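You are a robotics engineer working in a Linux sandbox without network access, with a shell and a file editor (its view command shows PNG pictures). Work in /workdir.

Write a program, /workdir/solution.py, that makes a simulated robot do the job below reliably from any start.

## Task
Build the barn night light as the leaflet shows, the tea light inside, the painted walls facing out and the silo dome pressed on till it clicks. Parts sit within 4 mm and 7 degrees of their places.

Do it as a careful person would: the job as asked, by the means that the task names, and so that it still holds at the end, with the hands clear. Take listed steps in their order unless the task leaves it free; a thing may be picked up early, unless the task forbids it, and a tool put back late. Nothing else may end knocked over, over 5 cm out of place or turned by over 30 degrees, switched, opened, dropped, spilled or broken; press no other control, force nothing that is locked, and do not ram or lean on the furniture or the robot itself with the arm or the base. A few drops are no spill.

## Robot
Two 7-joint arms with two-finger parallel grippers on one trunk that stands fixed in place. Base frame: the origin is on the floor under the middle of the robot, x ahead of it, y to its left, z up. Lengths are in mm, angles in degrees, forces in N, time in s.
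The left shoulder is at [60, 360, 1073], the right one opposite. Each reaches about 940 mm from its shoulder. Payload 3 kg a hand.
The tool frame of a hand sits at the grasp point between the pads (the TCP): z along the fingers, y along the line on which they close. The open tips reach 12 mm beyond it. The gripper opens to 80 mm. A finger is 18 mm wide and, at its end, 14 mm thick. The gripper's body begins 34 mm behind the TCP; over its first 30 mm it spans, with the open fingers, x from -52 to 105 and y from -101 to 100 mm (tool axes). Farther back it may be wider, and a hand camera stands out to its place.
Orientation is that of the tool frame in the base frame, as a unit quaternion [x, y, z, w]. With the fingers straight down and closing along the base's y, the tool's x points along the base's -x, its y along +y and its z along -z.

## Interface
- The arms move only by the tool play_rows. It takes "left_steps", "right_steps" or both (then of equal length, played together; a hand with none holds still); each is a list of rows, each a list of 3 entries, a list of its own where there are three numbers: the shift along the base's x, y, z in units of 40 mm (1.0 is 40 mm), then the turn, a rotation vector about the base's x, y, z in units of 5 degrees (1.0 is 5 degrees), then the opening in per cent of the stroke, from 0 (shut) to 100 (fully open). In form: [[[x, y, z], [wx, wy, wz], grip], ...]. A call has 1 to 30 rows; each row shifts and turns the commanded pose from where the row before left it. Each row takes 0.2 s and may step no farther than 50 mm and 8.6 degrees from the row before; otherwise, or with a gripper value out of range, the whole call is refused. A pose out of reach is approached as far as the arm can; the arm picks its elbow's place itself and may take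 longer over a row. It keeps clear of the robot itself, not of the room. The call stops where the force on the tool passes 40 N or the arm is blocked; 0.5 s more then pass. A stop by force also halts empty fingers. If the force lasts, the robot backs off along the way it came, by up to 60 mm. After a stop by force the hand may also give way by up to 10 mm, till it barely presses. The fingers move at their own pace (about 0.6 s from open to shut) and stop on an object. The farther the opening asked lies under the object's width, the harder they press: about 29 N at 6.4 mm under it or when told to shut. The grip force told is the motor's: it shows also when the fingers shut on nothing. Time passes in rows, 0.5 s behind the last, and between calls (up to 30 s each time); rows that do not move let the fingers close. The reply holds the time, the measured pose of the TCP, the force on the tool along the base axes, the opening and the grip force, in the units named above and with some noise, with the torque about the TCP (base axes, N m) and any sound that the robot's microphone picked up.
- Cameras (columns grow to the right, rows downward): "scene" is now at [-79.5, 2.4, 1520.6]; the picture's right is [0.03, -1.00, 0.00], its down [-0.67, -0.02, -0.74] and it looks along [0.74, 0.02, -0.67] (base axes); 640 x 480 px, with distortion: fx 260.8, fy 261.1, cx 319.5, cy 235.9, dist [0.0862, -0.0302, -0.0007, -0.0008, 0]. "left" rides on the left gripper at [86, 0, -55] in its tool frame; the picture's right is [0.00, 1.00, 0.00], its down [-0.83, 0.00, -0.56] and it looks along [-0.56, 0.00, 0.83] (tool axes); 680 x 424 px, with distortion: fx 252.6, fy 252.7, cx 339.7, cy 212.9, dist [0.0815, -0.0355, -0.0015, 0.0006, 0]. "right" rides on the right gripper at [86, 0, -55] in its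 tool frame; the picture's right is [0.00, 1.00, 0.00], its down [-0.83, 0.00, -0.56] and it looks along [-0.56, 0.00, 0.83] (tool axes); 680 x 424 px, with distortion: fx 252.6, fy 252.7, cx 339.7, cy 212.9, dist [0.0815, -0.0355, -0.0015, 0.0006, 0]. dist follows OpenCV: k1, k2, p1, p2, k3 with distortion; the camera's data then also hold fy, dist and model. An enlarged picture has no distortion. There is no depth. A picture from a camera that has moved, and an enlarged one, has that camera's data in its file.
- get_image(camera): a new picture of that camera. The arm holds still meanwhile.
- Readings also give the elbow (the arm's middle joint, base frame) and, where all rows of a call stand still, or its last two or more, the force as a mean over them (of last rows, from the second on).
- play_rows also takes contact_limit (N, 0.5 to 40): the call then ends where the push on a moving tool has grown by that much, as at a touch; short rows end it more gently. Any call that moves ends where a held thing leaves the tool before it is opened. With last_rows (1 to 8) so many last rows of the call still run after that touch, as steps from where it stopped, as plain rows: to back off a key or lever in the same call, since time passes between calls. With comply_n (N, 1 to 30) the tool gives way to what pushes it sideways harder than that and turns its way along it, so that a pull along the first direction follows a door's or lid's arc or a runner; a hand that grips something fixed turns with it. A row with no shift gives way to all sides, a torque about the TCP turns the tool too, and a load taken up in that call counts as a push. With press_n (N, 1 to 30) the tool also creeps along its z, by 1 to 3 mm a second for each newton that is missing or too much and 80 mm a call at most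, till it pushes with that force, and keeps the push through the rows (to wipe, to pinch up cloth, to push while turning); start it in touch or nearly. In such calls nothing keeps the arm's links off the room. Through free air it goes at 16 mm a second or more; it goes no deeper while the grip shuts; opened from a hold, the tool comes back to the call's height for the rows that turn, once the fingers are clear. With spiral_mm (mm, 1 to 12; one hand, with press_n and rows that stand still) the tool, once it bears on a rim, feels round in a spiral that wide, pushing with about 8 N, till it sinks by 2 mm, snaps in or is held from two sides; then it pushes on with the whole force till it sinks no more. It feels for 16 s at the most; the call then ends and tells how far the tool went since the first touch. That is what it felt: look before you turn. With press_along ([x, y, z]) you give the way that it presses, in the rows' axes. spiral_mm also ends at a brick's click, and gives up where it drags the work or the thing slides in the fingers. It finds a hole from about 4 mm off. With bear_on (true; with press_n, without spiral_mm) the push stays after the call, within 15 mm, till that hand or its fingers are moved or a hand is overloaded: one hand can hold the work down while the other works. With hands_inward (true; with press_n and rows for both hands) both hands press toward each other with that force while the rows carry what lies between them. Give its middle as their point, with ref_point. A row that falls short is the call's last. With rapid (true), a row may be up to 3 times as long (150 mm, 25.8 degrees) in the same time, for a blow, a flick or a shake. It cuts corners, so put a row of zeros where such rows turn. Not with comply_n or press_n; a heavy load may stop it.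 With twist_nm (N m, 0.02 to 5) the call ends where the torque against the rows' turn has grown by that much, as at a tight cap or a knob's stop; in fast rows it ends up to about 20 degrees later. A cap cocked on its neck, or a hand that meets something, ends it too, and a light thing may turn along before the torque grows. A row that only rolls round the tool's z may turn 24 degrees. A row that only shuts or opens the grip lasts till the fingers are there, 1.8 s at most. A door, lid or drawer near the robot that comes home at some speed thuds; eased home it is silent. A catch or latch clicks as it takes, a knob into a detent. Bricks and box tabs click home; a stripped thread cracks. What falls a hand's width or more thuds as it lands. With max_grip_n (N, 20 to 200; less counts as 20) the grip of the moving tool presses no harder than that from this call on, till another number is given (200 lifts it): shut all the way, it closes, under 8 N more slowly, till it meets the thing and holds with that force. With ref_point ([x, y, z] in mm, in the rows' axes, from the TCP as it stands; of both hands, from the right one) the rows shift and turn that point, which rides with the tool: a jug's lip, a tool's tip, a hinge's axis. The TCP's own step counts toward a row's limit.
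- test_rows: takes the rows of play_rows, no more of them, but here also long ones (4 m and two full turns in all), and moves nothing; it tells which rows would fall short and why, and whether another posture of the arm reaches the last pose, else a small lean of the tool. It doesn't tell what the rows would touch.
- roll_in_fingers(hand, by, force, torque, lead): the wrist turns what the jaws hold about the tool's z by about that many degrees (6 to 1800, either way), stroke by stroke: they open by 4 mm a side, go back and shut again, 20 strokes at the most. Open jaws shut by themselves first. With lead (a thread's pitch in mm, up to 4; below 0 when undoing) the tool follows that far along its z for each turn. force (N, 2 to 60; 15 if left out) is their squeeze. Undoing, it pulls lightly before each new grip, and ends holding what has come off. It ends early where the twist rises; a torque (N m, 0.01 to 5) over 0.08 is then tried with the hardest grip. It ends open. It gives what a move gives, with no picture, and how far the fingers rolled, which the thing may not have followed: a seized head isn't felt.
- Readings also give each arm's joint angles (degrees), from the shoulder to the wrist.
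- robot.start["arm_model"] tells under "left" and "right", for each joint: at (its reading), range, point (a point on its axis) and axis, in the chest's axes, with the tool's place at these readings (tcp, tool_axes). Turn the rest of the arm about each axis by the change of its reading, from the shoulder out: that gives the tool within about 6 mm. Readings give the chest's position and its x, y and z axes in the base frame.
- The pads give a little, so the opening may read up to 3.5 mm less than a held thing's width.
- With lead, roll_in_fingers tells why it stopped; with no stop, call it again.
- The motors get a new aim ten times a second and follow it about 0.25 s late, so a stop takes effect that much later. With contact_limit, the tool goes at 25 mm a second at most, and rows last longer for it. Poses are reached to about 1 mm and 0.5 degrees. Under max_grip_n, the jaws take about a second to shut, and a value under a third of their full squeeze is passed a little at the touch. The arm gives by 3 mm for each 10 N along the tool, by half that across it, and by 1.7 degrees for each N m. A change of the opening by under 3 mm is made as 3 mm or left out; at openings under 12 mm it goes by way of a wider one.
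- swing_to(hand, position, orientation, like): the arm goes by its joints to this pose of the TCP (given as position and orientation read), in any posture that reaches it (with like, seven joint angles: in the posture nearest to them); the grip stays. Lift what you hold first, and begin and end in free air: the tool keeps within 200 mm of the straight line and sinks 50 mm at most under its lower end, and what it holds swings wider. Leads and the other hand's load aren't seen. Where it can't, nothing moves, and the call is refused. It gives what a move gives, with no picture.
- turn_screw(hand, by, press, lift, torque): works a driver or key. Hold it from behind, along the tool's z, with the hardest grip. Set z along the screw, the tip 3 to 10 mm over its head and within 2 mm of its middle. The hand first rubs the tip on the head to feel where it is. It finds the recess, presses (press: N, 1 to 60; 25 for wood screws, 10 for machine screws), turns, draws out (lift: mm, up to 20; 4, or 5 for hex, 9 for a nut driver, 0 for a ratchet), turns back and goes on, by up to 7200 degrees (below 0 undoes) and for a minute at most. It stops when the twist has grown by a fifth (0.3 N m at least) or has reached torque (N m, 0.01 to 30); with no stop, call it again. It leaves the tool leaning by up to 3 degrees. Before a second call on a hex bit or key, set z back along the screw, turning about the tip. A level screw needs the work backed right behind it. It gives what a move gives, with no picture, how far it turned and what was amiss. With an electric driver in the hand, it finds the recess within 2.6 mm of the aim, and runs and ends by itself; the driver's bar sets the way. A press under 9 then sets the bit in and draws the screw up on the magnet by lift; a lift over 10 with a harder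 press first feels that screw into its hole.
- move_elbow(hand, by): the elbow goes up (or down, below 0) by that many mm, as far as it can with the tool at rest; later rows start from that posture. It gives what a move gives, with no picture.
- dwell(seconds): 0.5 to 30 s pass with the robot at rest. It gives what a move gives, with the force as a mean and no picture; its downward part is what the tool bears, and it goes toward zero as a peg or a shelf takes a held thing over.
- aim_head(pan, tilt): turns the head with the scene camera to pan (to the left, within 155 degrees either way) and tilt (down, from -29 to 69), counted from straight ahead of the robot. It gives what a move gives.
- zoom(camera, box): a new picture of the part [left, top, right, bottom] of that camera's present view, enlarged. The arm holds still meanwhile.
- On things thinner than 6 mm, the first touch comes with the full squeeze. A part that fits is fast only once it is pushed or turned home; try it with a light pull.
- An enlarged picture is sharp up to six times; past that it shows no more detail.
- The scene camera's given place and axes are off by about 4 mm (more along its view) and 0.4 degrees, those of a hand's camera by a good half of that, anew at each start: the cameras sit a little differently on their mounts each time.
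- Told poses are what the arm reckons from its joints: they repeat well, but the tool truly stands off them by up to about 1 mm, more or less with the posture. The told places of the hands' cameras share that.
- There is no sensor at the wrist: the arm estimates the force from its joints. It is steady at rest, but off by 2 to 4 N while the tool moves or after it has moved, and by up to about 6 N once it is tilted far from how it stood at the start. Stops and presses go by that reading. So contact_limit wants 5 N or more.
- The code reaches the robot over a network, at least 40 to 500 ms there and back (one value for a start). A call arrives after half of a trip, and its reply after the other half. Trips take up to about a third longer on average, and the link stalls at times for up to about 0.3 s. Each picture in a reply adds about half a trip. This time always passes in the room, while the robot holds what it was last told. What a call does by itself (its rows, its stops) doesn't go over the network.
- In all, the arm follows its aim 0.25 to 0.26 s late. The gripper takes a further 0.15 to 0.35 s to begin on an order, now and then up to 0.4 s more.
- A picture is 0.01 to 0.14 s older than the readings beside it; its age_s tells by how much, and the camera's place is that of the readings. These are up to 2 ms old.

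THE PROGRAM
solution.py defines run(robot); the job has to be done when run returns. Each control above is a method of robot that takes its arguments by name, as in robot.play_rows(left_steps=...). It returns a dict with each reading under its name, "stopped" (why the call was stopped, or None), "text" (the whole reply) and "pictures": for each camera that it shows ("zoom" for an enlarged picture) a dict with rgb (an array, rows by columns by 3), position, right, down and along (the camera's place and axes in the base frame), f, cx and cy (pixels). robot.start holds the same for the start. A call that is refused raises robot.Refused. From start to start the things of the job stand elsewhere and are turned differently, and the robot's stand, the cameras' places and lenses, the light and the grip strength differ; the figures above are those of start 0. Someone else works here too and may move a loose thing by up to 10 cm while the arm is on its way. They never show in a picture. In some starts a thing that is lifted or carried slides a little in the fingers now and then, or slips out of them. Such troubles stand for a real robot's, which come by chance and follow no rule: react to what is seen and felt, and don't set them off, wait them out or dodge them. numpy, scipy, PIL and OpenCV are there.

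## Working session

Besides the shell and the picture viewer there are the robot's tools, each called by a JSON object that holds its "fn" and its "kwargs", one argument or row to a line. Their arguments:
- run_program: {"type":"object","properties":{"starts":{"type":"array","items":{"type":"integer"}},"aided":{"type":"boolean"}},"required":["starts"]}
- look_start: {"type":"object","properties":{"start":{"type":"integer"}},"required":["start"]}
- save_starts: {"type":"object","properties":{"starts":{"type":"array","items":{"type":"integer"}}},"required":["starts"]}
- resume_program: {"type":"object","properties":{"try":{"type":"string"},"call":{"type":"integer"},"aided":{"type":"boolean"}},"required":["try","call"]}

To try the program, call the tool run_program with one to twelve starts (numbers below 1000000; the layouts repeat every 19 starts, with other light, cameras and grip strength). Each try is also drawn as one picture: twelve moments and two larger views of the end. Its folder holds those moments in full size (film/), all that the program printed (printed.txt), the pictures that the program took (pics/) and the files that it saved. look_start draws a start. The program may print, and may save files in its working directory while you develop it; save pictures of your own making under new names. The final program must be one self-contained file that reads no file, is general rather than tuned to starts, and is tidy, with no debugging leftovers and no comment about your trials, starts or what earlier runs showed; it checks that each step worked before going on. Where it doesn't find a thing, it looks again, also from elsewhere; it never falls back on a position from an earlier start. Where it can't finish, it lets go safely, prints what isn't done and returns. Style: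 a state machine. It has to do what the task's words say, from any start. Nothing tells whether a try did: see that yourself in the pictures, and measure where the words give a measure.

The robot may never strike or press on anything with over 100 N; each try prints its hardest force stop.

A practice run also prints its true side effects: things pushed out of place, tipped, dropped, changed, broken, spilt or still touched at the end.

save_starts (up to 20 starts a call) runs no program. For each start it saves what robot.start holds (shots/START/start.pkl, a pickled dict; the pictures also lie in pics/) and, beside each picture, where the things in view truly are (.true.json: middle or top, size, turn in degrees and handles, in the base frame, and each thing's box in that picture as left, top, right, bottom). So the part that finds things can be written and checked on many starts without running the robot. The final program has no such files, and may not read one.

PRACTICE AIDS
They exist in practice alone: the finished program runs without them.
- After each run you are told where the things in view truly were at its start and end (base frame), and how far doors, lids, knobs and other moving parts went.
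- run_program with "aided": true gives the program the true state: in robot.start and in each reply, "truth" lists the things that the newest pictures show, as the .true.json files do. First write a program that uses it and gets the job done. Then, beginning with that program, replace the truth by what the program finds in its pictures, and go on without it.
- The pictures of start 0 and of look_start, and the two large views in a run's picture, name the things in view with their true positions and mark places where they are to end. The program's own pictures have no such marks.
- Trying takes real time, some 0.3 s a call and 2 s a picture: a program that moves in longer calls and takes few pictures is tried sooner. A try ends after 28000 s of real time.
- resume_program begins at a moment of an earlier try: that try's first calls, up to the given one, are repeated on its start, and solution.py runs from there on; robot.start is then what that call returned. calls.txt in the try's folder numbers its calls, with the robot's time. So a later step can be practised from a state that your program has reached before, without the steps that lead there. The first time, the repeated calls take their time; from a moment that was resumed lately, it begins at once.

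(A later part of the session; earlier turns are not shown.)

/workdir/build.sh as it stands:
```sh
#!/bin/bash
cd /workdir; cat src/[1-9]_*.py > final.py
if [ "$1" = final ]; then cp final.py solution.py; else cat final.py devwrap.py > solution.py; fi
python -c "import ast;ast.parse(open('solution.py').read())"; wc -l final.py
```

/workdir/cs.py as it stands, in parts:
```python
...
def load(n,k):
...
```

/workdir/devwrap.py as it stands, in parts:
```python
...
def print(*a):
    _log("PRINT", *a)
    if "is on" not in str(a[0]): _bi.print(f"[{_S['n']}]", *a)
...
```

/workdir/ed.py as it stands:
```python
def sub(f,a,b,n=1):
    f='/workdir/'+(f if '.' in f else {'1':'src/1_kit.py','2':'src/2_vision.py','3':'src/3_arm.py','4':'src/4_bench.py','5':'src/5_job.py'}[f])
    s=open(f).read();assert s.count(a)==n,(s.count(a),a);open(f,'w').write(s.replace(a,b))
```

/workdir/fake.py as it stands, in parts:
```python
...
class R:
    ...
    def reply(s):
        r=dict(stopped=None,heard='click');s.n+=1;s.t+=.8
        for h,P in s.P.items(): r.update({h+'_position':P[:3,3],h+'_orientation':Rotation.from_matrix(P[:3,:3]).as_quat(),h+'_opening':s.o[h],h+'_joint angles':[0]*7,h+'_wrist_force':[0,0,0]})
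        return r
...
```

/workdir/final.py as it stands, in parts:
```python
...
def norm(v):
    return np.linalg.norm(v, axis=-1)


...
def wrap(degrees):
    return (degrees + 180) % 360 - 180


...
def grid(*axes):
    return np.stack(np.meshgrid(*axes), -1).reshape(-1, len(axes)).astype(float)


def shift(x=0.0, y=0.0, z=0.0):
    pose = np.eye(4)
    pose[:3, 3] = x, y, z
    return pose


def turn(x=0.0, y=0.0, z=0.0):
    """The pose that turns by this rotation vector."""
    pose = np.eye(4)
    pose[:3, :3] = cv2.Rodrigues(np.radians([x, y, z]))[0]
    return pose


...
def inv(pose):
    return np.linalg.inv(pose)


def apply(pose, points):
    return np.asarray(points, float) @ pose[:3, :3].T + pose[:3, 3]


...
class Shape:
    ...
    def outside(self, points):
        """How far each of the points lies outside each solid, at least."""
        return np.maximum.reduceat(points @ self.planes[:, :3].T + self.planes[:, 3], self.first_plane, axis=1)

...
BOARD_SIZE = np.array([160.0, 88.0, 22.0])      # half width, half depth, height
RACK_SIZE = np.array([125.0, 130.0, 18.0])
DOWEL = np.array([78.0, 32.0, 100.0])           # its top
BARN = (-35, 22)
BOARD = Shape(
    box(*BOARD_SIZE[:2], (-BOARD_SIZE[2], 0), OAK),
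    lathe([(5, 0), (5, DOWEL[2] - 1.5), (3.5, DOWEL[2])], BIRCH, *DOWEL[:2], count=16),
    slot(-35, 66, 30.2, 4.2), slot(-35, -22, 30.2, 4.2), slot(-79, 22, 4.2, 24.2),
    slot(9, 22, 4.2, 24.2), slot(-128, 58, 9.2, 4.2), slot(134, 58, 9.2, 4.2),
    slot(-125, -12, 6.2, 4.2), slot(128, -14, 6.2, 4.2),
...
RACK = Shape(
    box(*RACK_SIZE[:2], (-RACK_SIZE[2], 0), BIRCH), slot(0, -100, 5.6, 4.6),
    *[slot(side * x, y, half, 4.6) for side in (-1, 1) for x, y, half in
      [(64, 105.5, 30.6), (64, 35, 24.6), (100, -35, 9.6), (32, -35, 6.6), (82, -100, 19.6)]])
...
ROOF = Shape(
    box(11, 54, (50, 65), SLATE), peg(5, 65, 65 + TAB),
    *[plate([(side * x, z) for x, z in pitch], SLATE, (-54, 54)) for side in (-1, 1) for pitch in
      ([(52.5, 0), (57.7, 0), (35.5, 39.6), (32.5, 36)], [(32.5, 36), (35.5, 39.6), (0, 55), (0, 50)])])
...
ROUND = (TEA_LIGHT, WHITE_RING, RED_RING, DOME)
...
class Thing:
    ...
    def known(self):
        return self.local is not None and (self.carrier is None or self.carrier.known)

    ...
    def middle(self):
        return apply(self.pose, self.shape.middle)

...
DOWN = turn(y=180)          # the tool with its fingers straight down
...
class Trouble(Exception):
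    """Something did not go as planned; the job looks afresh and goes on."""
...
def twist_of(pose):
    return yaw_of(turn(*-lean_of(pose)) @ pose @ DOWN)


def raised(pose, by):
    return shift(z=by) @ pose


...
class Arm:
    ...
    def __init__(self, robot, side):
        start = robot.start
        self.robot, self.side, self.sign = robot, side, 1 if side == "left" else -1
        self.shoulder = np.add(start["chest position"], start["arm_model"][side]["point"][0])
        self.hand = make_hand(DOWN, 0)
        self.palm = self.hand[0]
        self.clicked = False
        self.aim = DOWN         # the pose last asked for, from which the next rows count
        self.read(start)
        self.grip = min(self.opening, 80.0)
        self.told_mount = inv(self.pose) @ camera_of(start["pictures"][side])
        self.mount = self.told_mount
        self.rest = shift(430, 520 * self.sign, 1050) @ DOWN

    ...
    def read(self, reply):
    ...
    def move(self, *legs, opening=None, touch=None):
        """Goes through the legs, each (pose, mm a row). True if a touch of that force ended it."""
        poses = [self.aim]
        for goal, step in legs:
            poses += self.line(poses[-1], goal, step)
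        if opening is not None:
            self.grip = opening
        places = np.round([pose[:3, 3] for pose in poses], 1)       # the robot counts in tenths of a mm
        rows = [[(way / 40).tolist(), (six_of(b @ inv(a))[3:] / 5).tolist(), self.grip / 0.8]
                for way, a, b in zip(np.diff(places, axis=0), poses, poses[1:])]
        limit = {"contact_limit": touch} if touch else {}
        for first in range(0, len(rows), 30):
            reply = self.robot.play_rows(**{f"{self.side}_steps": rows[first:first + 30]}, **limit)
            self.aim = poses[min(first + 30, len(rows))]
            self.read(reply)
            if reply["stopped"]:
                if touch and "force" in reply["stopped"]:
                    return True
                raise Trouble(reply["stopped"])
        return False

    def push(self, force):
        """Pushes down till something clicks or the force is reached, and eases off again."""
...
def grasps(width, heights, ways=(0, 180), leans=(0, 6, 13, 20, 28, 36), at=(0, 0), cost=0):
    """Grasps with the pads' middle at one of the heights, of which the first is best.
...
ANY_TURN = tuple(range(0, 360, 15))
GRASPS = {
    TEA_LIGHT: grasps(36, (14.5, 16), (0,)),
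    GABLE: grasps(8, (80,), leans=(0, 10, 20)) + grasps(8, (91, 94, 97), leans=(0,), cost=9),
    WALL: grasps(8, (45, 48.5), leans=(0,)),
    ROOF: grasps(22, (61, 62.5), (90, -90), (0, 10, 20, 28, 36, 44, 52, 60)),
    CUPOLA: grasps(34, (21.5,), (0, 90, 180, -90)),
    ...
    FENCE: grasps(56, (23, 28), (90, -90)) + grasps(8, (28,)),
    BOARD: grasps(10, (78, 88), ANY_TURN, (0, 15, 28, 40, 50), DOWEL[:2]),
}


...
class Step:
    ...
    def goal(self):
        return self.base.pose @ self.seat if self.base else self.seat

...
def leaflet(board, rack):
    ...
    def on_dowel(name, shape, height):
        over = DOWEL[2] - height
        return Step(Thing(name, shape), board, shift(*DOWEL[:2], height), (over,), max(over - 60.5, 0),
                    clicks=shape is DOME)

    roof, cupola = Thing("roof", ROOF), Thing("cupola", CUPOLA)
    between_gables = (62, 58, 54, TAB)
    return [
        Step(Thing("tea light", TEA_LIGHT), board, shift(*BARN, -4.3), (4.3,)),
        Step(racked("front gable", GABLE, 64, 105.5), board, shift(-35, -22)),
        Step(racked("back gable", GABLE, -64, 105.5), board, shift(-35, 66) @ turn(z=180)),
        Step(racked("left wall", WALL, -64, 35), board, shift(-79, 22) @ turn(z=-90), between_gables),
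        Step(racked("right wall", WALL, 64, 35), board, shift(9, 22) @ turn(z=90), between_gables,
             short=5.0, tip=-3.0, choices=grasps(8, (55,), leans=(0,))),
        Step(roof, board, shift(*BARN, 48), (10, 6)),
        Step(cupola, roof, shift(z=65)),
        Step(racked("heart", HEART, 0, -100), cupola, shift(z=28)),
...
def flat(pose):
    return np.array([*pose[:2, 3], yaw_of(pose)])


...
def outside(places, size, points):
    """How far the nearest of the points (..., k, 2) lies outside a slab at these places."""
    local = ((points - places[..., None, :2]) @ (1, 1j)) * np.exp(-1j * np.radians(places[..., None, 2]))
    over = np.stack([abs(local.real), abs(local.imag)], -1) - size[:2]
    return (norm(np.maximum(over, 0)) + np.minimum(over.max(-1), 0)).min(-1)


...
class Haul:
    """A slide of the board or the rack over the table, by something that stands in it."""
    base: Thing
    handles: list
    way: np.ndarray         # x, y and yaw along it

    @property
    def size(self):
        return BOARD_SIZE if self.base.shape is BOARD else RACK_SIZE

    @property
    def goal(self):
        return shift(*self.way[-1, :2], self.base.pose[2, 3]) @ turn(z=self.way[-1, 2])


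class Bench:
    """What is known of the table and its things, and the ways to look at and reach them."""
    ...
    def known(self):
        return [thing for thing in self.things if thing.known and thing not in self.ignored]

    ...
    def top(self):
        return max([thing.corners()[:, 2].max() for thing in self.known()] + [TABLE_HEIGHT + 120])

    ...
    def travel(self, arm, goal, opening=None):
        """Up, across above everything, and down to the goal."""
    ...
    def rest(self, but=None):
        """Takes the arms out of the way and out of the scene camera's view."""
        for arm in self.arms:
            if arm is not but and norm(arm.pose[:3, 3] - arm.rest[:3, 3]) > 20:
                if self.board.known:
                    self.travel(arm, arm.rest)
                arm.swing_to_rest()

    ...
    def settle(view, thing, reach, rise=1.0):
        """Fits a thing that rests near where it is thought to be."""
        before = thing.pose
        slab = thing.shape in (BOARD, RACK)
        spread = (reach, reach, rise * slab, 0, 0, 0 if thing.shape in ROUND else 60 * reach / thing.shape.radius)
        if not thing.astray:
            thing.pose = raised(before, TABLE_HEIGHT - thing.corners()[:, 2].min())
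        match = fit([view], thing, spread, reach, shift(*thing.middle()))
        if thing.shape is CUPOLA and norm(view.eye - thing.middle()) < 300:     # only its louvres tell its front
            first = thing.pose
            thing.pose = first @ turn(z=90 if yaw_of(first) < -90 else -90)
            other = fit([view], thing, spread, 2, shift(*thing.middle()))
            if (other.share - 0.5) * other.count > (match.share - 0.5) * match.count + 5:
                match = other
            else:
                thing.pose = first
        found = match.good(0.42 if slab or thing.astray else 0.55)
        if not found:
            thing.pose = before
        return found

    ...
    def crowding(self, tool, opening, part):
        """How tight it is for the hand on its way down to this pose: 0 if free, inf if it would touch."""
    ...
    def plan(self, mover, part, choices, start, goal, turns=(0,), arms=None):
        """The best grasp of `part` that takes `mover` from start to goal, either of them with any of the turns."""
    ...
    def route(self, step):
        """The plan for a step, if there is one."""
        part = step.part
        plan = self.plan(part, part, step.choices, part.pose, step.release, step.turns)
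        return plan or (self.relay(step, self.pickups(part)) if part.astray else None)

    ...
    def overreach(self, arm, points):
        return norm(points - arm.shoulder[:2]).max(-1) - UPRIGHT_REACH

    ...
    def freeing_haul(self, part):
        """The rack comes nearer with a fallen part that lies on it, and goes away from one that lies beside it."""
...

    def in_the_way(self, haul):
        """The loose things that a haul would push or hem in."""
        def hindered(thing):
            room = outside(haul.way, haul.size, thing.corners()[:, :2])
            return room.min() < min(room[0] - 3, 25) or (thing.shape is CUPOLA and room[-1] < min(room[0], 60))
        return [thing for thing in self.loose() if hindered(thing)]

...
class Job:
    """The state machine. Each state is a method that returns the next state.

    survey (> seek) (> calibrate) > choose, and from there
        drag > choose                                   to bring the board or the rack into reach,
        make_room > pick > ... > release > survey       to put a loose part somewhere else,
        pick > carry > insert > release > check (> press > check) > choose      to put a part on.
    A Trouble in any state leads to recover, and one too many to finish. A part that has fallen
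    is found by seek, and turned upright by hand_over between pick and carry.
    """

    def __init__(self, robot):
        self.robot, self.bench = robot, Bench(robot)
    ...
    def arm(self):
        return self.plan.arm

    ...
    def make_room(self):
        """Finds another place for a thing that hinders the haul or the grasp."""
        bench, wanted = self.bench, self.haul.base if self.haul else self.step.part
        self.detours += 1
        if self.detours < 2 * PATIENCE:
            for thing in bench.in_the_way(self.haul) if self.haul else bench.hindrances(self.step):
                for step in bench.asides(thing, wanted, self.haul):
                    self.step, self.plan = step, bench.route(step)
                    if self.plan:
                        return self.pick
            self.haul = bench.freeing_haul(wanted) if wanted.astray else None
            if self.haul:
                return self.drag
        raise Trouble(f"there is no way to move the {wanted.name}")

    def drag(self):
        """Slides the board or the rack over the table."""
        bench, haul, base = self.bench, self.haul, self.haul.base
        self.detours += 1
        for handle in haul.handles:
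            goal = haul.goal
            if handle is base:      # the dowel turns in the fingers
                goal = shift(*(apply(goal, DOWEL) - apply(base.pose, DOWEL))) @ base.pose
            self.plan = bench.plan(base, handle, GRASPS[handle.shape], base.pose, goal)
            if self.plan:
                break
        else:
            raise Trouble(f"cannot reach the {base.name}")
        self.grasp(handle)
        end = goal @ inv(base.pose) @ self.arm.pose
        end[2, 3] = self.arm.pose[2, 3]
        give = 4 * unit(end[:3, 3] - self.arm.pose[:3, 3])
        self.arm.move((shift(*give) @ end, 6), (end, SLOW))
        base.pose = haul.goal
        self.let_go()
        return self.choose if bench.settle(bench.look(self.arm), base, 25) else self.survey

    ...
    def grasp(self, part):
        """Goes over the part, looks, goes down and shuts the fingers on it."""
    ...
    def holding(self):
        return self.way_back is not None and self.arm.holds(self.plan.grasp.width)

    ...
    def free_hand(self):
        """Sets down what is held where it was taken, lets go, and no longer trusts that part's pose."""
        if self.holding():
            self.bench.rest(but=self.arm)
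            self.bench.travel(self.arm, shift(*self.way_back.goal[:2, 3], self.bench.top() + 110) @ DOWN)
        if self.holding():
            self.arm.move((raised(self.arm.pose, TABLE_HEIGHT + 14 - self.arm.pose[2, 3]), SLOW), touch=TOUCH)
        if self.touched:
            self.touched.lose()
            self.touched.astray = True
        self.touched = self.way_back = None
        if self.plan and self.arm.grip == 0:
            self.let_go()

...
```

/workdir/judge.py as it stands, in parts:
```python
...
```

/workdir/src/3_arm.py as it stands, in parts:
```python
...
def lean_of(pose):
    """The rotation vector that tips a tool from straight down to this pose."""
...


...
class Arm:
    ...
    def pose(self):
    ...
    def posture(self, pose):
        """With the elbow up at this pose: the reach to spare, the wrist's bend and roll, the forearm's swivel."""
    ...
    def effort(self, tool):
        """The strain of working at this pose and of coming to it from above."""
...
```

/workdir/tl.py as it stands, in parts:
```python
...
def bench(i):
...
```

```bash
cd /workdir; export OMP_NUM_THREADS=1; cat > /tmp/e.py <<'E'
from ed import sub
# roof fit with free height
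sub('4','''        slab = thing.shape in (BOARD, RACK)
        spread = (reach, reach, rise * slab, 0, 0, 0 if thing.shape in ROUND else 60 * reach / thing.shape.radius)
''','''        slab, rise = thing.shape in (BOARD, RACK), rise * (thing.shape.radius > 60)
        spread = (reach, reach, rise, 0, 0, 0 if thing.shape in ROUND else 60 * reach / thing.shape.radius)
''')
sub('3','''shift(*BARN, -4.3), (4.3,)),''','''shift(*BARN, -4.3), (4.3,), short=0.7),''')
# slid to another width
sub('3','''        self.clicked = False
        self.aim''','''        self.clicked = self.laden = False
        self.aim''')
sub('3','''            self.aim = poses[min(first + 30, len(rows))]
            self.read(reply)
''','''            self.aim, width = poses[min(first + 30, len(rows))], self.opening
            self.read(reply)
''')
sub('3','''                raise Trouble(reply["stopped"])
''','''                raise Trouble(reply["stopped"])
            if self.laden and self.opening < width - 5:
                raise Trouble(f"the {self.side} hand is losing its hold")
''')
sub('3','''        self.grip = opening
        rows = [[[0, 0, 0]''','''        self.grip, self.laden = opening, not opening
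        rows = [[[0, 0, 0]''')
sub('5','''        if self.holding():
            self.bench.rest(but=self.arm)
            self.bench.travel(self.arm, shift(*self.way_back.goal[:2, 3], self.bench.top() + 110) @ DOWN)
        if self.holding():
            self.arm.move(''','''        if self.way_back and self.arm.laden and self.arm.opening > 3:
            above = shift(*self.way_back.goal[:2, 3], self.bench.top() + 110) @ DOWN
            if not self.step.part.astray:
                above = raised(self.way_back.goal @ inv(self.step.part.local), 50)
            self.bench.rest(but=self.arm)
            self.bench.travel(self.arm, above)
            self.arm.move(''')
# roof tug
sub('3','''    BOARD: grasps(10, (78, 88), ANY_TURN, (0, 15, 28, 40, 50), DOWEL[:2]),
}
''','''}
HAULING_GRASPS = {
    **GRASPS,
    BOARD: grasps(10, (78, 88), ANY_TURN, (0, 15, 28, 40, 50), DOWEL[:2]),
    ROOF: [replace(grasp, margin=30) for end in (-49, -40, 40, 49) for skew in range(-45, 46, 9) for grasp in
           grasps(22, (63,), (skew - 90, skew + 90), (40, 50, 58), (0, end), (abs(end) + abs(skew)) / 9)],
}
''')
sub('4','''    """A slide of the board or the rack over the table, by something that stands in it."""''','''    """A slide of the board, the rack or the roof over the table, by itself or by something that stands in it."""''')
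sub('4','''        return BOARD_SIZE if self.base.shape is BOARD else RACK_SIZE
''','''        return self.base.shape.half_size
''')
sub('4','''    def in_the_way(self, haul):''','''    def roof_haul(self, roof):
        """The roof comes nearer by the end of its ridge if it stands too far off to be lifted."""
        here = flat(roof.pose)
        ways = np.linspace(here, here + grid(np.arange(-70, -19, 10), np.arange(-60, 61, 15), [0]), 9, axis=1)
        others = np.vstack([apply(t.pose, t.shape.points[::8]) for t in self.known() if t is not roof])
        room = outside(ways, roof.shape.half_size, others[:, :2]).min(1)
        costs = self.overreach(self.right, ways[:, -1:, :2]) + 10 * np.maximum(25 - room, 0)
        return Haul(roof, [roof], ways[costs.argmin()])

    def in_the_way(self, haul):''')
sub('5','''            self.haul = bench.freeing_haul(wanted) if wanted.astray else None
            if self.haul:
                return self.drag
        raise''','''            self.haul = bench.freeing_haul(wanted) if wanted.astray else None
            if wanted.shape is ROOF and bench.overreach(bench.right, wanted.middle()[None, :2]) > 60:
                self.haul = bench.roof_haul(wanted)
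            if self.haul:
                return self.drag
        if wanted is self.todo[0].part:     # from now on it counts as fallen, and may be taken any way
            self.touched = wanted
        raise''')
sub('5','''        """Slides the board or the rack over the table."""''','''        """Slides a thing over the table."""''')
sub('5','''bench.plan(base, handle, GRASPS[handle.shape], base.pose, goal)''','''bench.plan(base, handle, HAULING_GRASPS[handle.shape], base.pose, goal)''')
sub('5','''to bring the board or the rack into reach,''','''to bring a large thing into reach,''')
E
PYTHONPATH=/workdir python /tmp/e.py; ./build.sh; cat > t21.py <<'E'
import pickle,time
exec(compile(open('/workdir/final.py').read(),'final.py','exec'))
class RB: start=pickle.load(open('shots/0/start.pkl','rb'))
b=Bench(RB());b.board.local=shift(690,100,762)@turn(z=-95);b.rack.local=shift(760,420,758)@turn(z=-90);s=b.steps[5];r=s.part
for yaw in (-45,-80,-110,-130):
  o=''
  for d in range(880,981,10):
    r.local=shift(60+d*np.cos(.2),-360+d*np.sin(.2),740)@turn(z=yaw);t0=time.time()
    if b.route(s): o+=f' {d}:ok';continue
    h=b.roof_haul(r);p=b.plan(r,r,HAULING_GRASPS[ROOF],r.pose,h.goal);o+=f' {d}:'+(f't{wrap(2*twist_of(p.grasp.pose)-180)/2:.0f}' if p else '--')
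  print(yaw,o,round(time.time()-t0))
E
python t21.py
```

```text
1982 final.py
-45  880:ok 890:ok 900:t0 910:t0 920:t0 930:t0 940:t-18 950:-- 960:-- 970:-- 980:-- 1
-80  880:ok 890:ok 900:t-36 910:t36 920:t36 930:t36 940:t27 950:t18 960:-- 970:-- 980:-- 1
-110  880:ok 890:ok 900:t0 910:t0 920:t0 930:t0 940:t9 950:-- 960:-- 970:-- 980:-- 1
-130  880:t9 890:t9 900:t18 910:t18 920:t18 930:t27 940:-- 950:-- 960:-- 970:-- 980:-- 1
```

```bash
cd /workdir; export OMP_NUM_THREADS=1; cat > /tmp/e.py <<'E'
from ed import sub
sub('3','''    ROOF: [replace(grasp, margin=30) for end in (-49, -40, 40, 49) for skew in range(-45, 46, 9) for grasp in
           grasps(22, (63,), (skew - 90, skew + 90), (40, 50, 58), (0, end), (abs(end) + abs(skew)) / 9)],''',
'''    ROOF: [replace(grasp, margin=26) for end in (-52, -40, 40, 52) for skew in range(-24, 25, 12) for grasp in
           grasps(22, (63,), (skew - 90, skew + 90), range(30, 66, 7), (0, end), abs(end) / 9 + abs(skew) / 6)],''')
E
PYTHONPATH=/workdir python /tmp/e.py; ./build.sh; python t21.py
```

```text
1982 final.py
-45  880:ok 890:ok 900:t0 910:t0 920:t0 930:t0 940:t-12 950:-- 960:-- 970:-- 980:-- 1
-80  880:ok 890:ok 900:t24 910:t24 920:t24 930:t24 940:t24 950:t24 960:-- 970:-- 980:-- 1
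-110  880:ok 890:ok 900:t0 910:t0 920:t0 930:t0 940:t0 950:-- 960:-- 970:-- 980:-- 1
-130  880:t0 890:t12 900:t12 910:t12 920:t24 930:t24 940:-- 950:-- 960:-- 970:-- 980:-- 1
```

```bash
cd /workdir; export OMP_NUM_THREADS=1; head -4 t21.py > t22.py; cat >> t22.py <<'E'
np.set_printoptions(suppress=True,precision=0)
for d in (900,930):
  r.local=shift(60+d*np.cos(.2),-360+d*np.sin(.2),740)@turn(z=-80)
  for g in grasps(22,(63,),(90,),range(30,80,7),(0,-40)):
    T=r.pose@g.pose
    if T[0,2]>0: print(d,round(norm(lean_of(T))),np.array(b.right.posture(T)),np.array(b.right.posture(raised(T,195))),round(b.right.effort(T),1),round(b.crowding(T,48,r),1))
E
python t22.py
```

```text
900 79 [  34.   29. -183.  177.] [  48.   16. -186.  176.] inf inf
900 72 [  22.   17. -188.  177.] [  33.    5. -210.  160.] inf inf
900 65 [  11.    7. -220.  157.] [ 84.  18.   6. 176.] inf inf
900 58 [ 43.  18.   6. 177.] [ 83.   9.   2. 170.] inf inf
900 51 [ 46.  10.   3. 172.] [ 70.   5. -26.  50.] inf 0.0
900 44 [ 43.   3. -12.  75.] [69. 12.  4.  5.] inf 0.0
900 37 [38. 11.  4.  5.] [55. 24.  3.  2.] inf 0.0
900 30 [28. 22.  3.  2.] [38. 36.  2.  1.] 1.2 0.0
930 79 [   5.   19. -185.  176.] [  18.    9. -192.  177.] inf inf
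930 72 [  -6.    6. -219.  155.] [ 50.  22.   8. 177.] inf inf
930 65 [  8.  16.  17. 180.] [ 54.  13.   4. 174.] inf inf
930 58 [ 15.  10.   5. 173.] [ 53.   4.  -1. 152.] inf inf
930 51 [ 17.   3.  -5. 124.] [48.  7.  3. 10.] inf 0.0
930 44 [15.  8.  5.  7.] [39. 18.  4.  3.] inf 0.0
930 37 [ 9. 20.  4.  3.] [25. 30.  3.  2.] 3.4 0.0
930 30 [-1. 37.  2.  1.] [ 8. 45.  2.  1.] inf 0.0
```

```bash
cd /workdir; export OMP_NUM_THREADS=1; cat > /tmp/e.py <<'E'
from ed import sub
sub('3','''range(30, 66, 7), (0, end), abs(end) / 9 + abs(skew) / 6)],''','''range(30, 63, 4), (0, end), abs(end) / 9 + abs(skew) / 3)],''')
E
PYTHONPATH=/workdir python /tmp/e.py; ./build.sh; python t21.py; python fake.py 17 | cut -c1-300
```

```text
1982 final.py
-45  880:ok 890:ok 900:t0 910:t0 920:t0 930:t0 940:t-12 950:-- 960:-- 970:-- 980:-- 1
-80  880:ok 890:ok 900:t24 910:t24 920:t24 930:t24 940:t24 950:t24 960:-- 970:-- 980:-- 1
-110  880:ok 890:ok 900:t0 910:t0 920:t0 930:t0 940:t0 950:-- 960:-- 970:-- 980:-- 1
-130  880:t0 890:t0 900:t12 910:t12 920:t24 930:t24 940:-- 950:-- 960:-- 970:-- 980:-- 1Traceback (most recent call last):
  File "/workdir/fake.py", line 57, in <module>
    for k in ks: go(k,LS[k],'v' in sys.argv)
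                      ~~^^^
KeyError: 17
```

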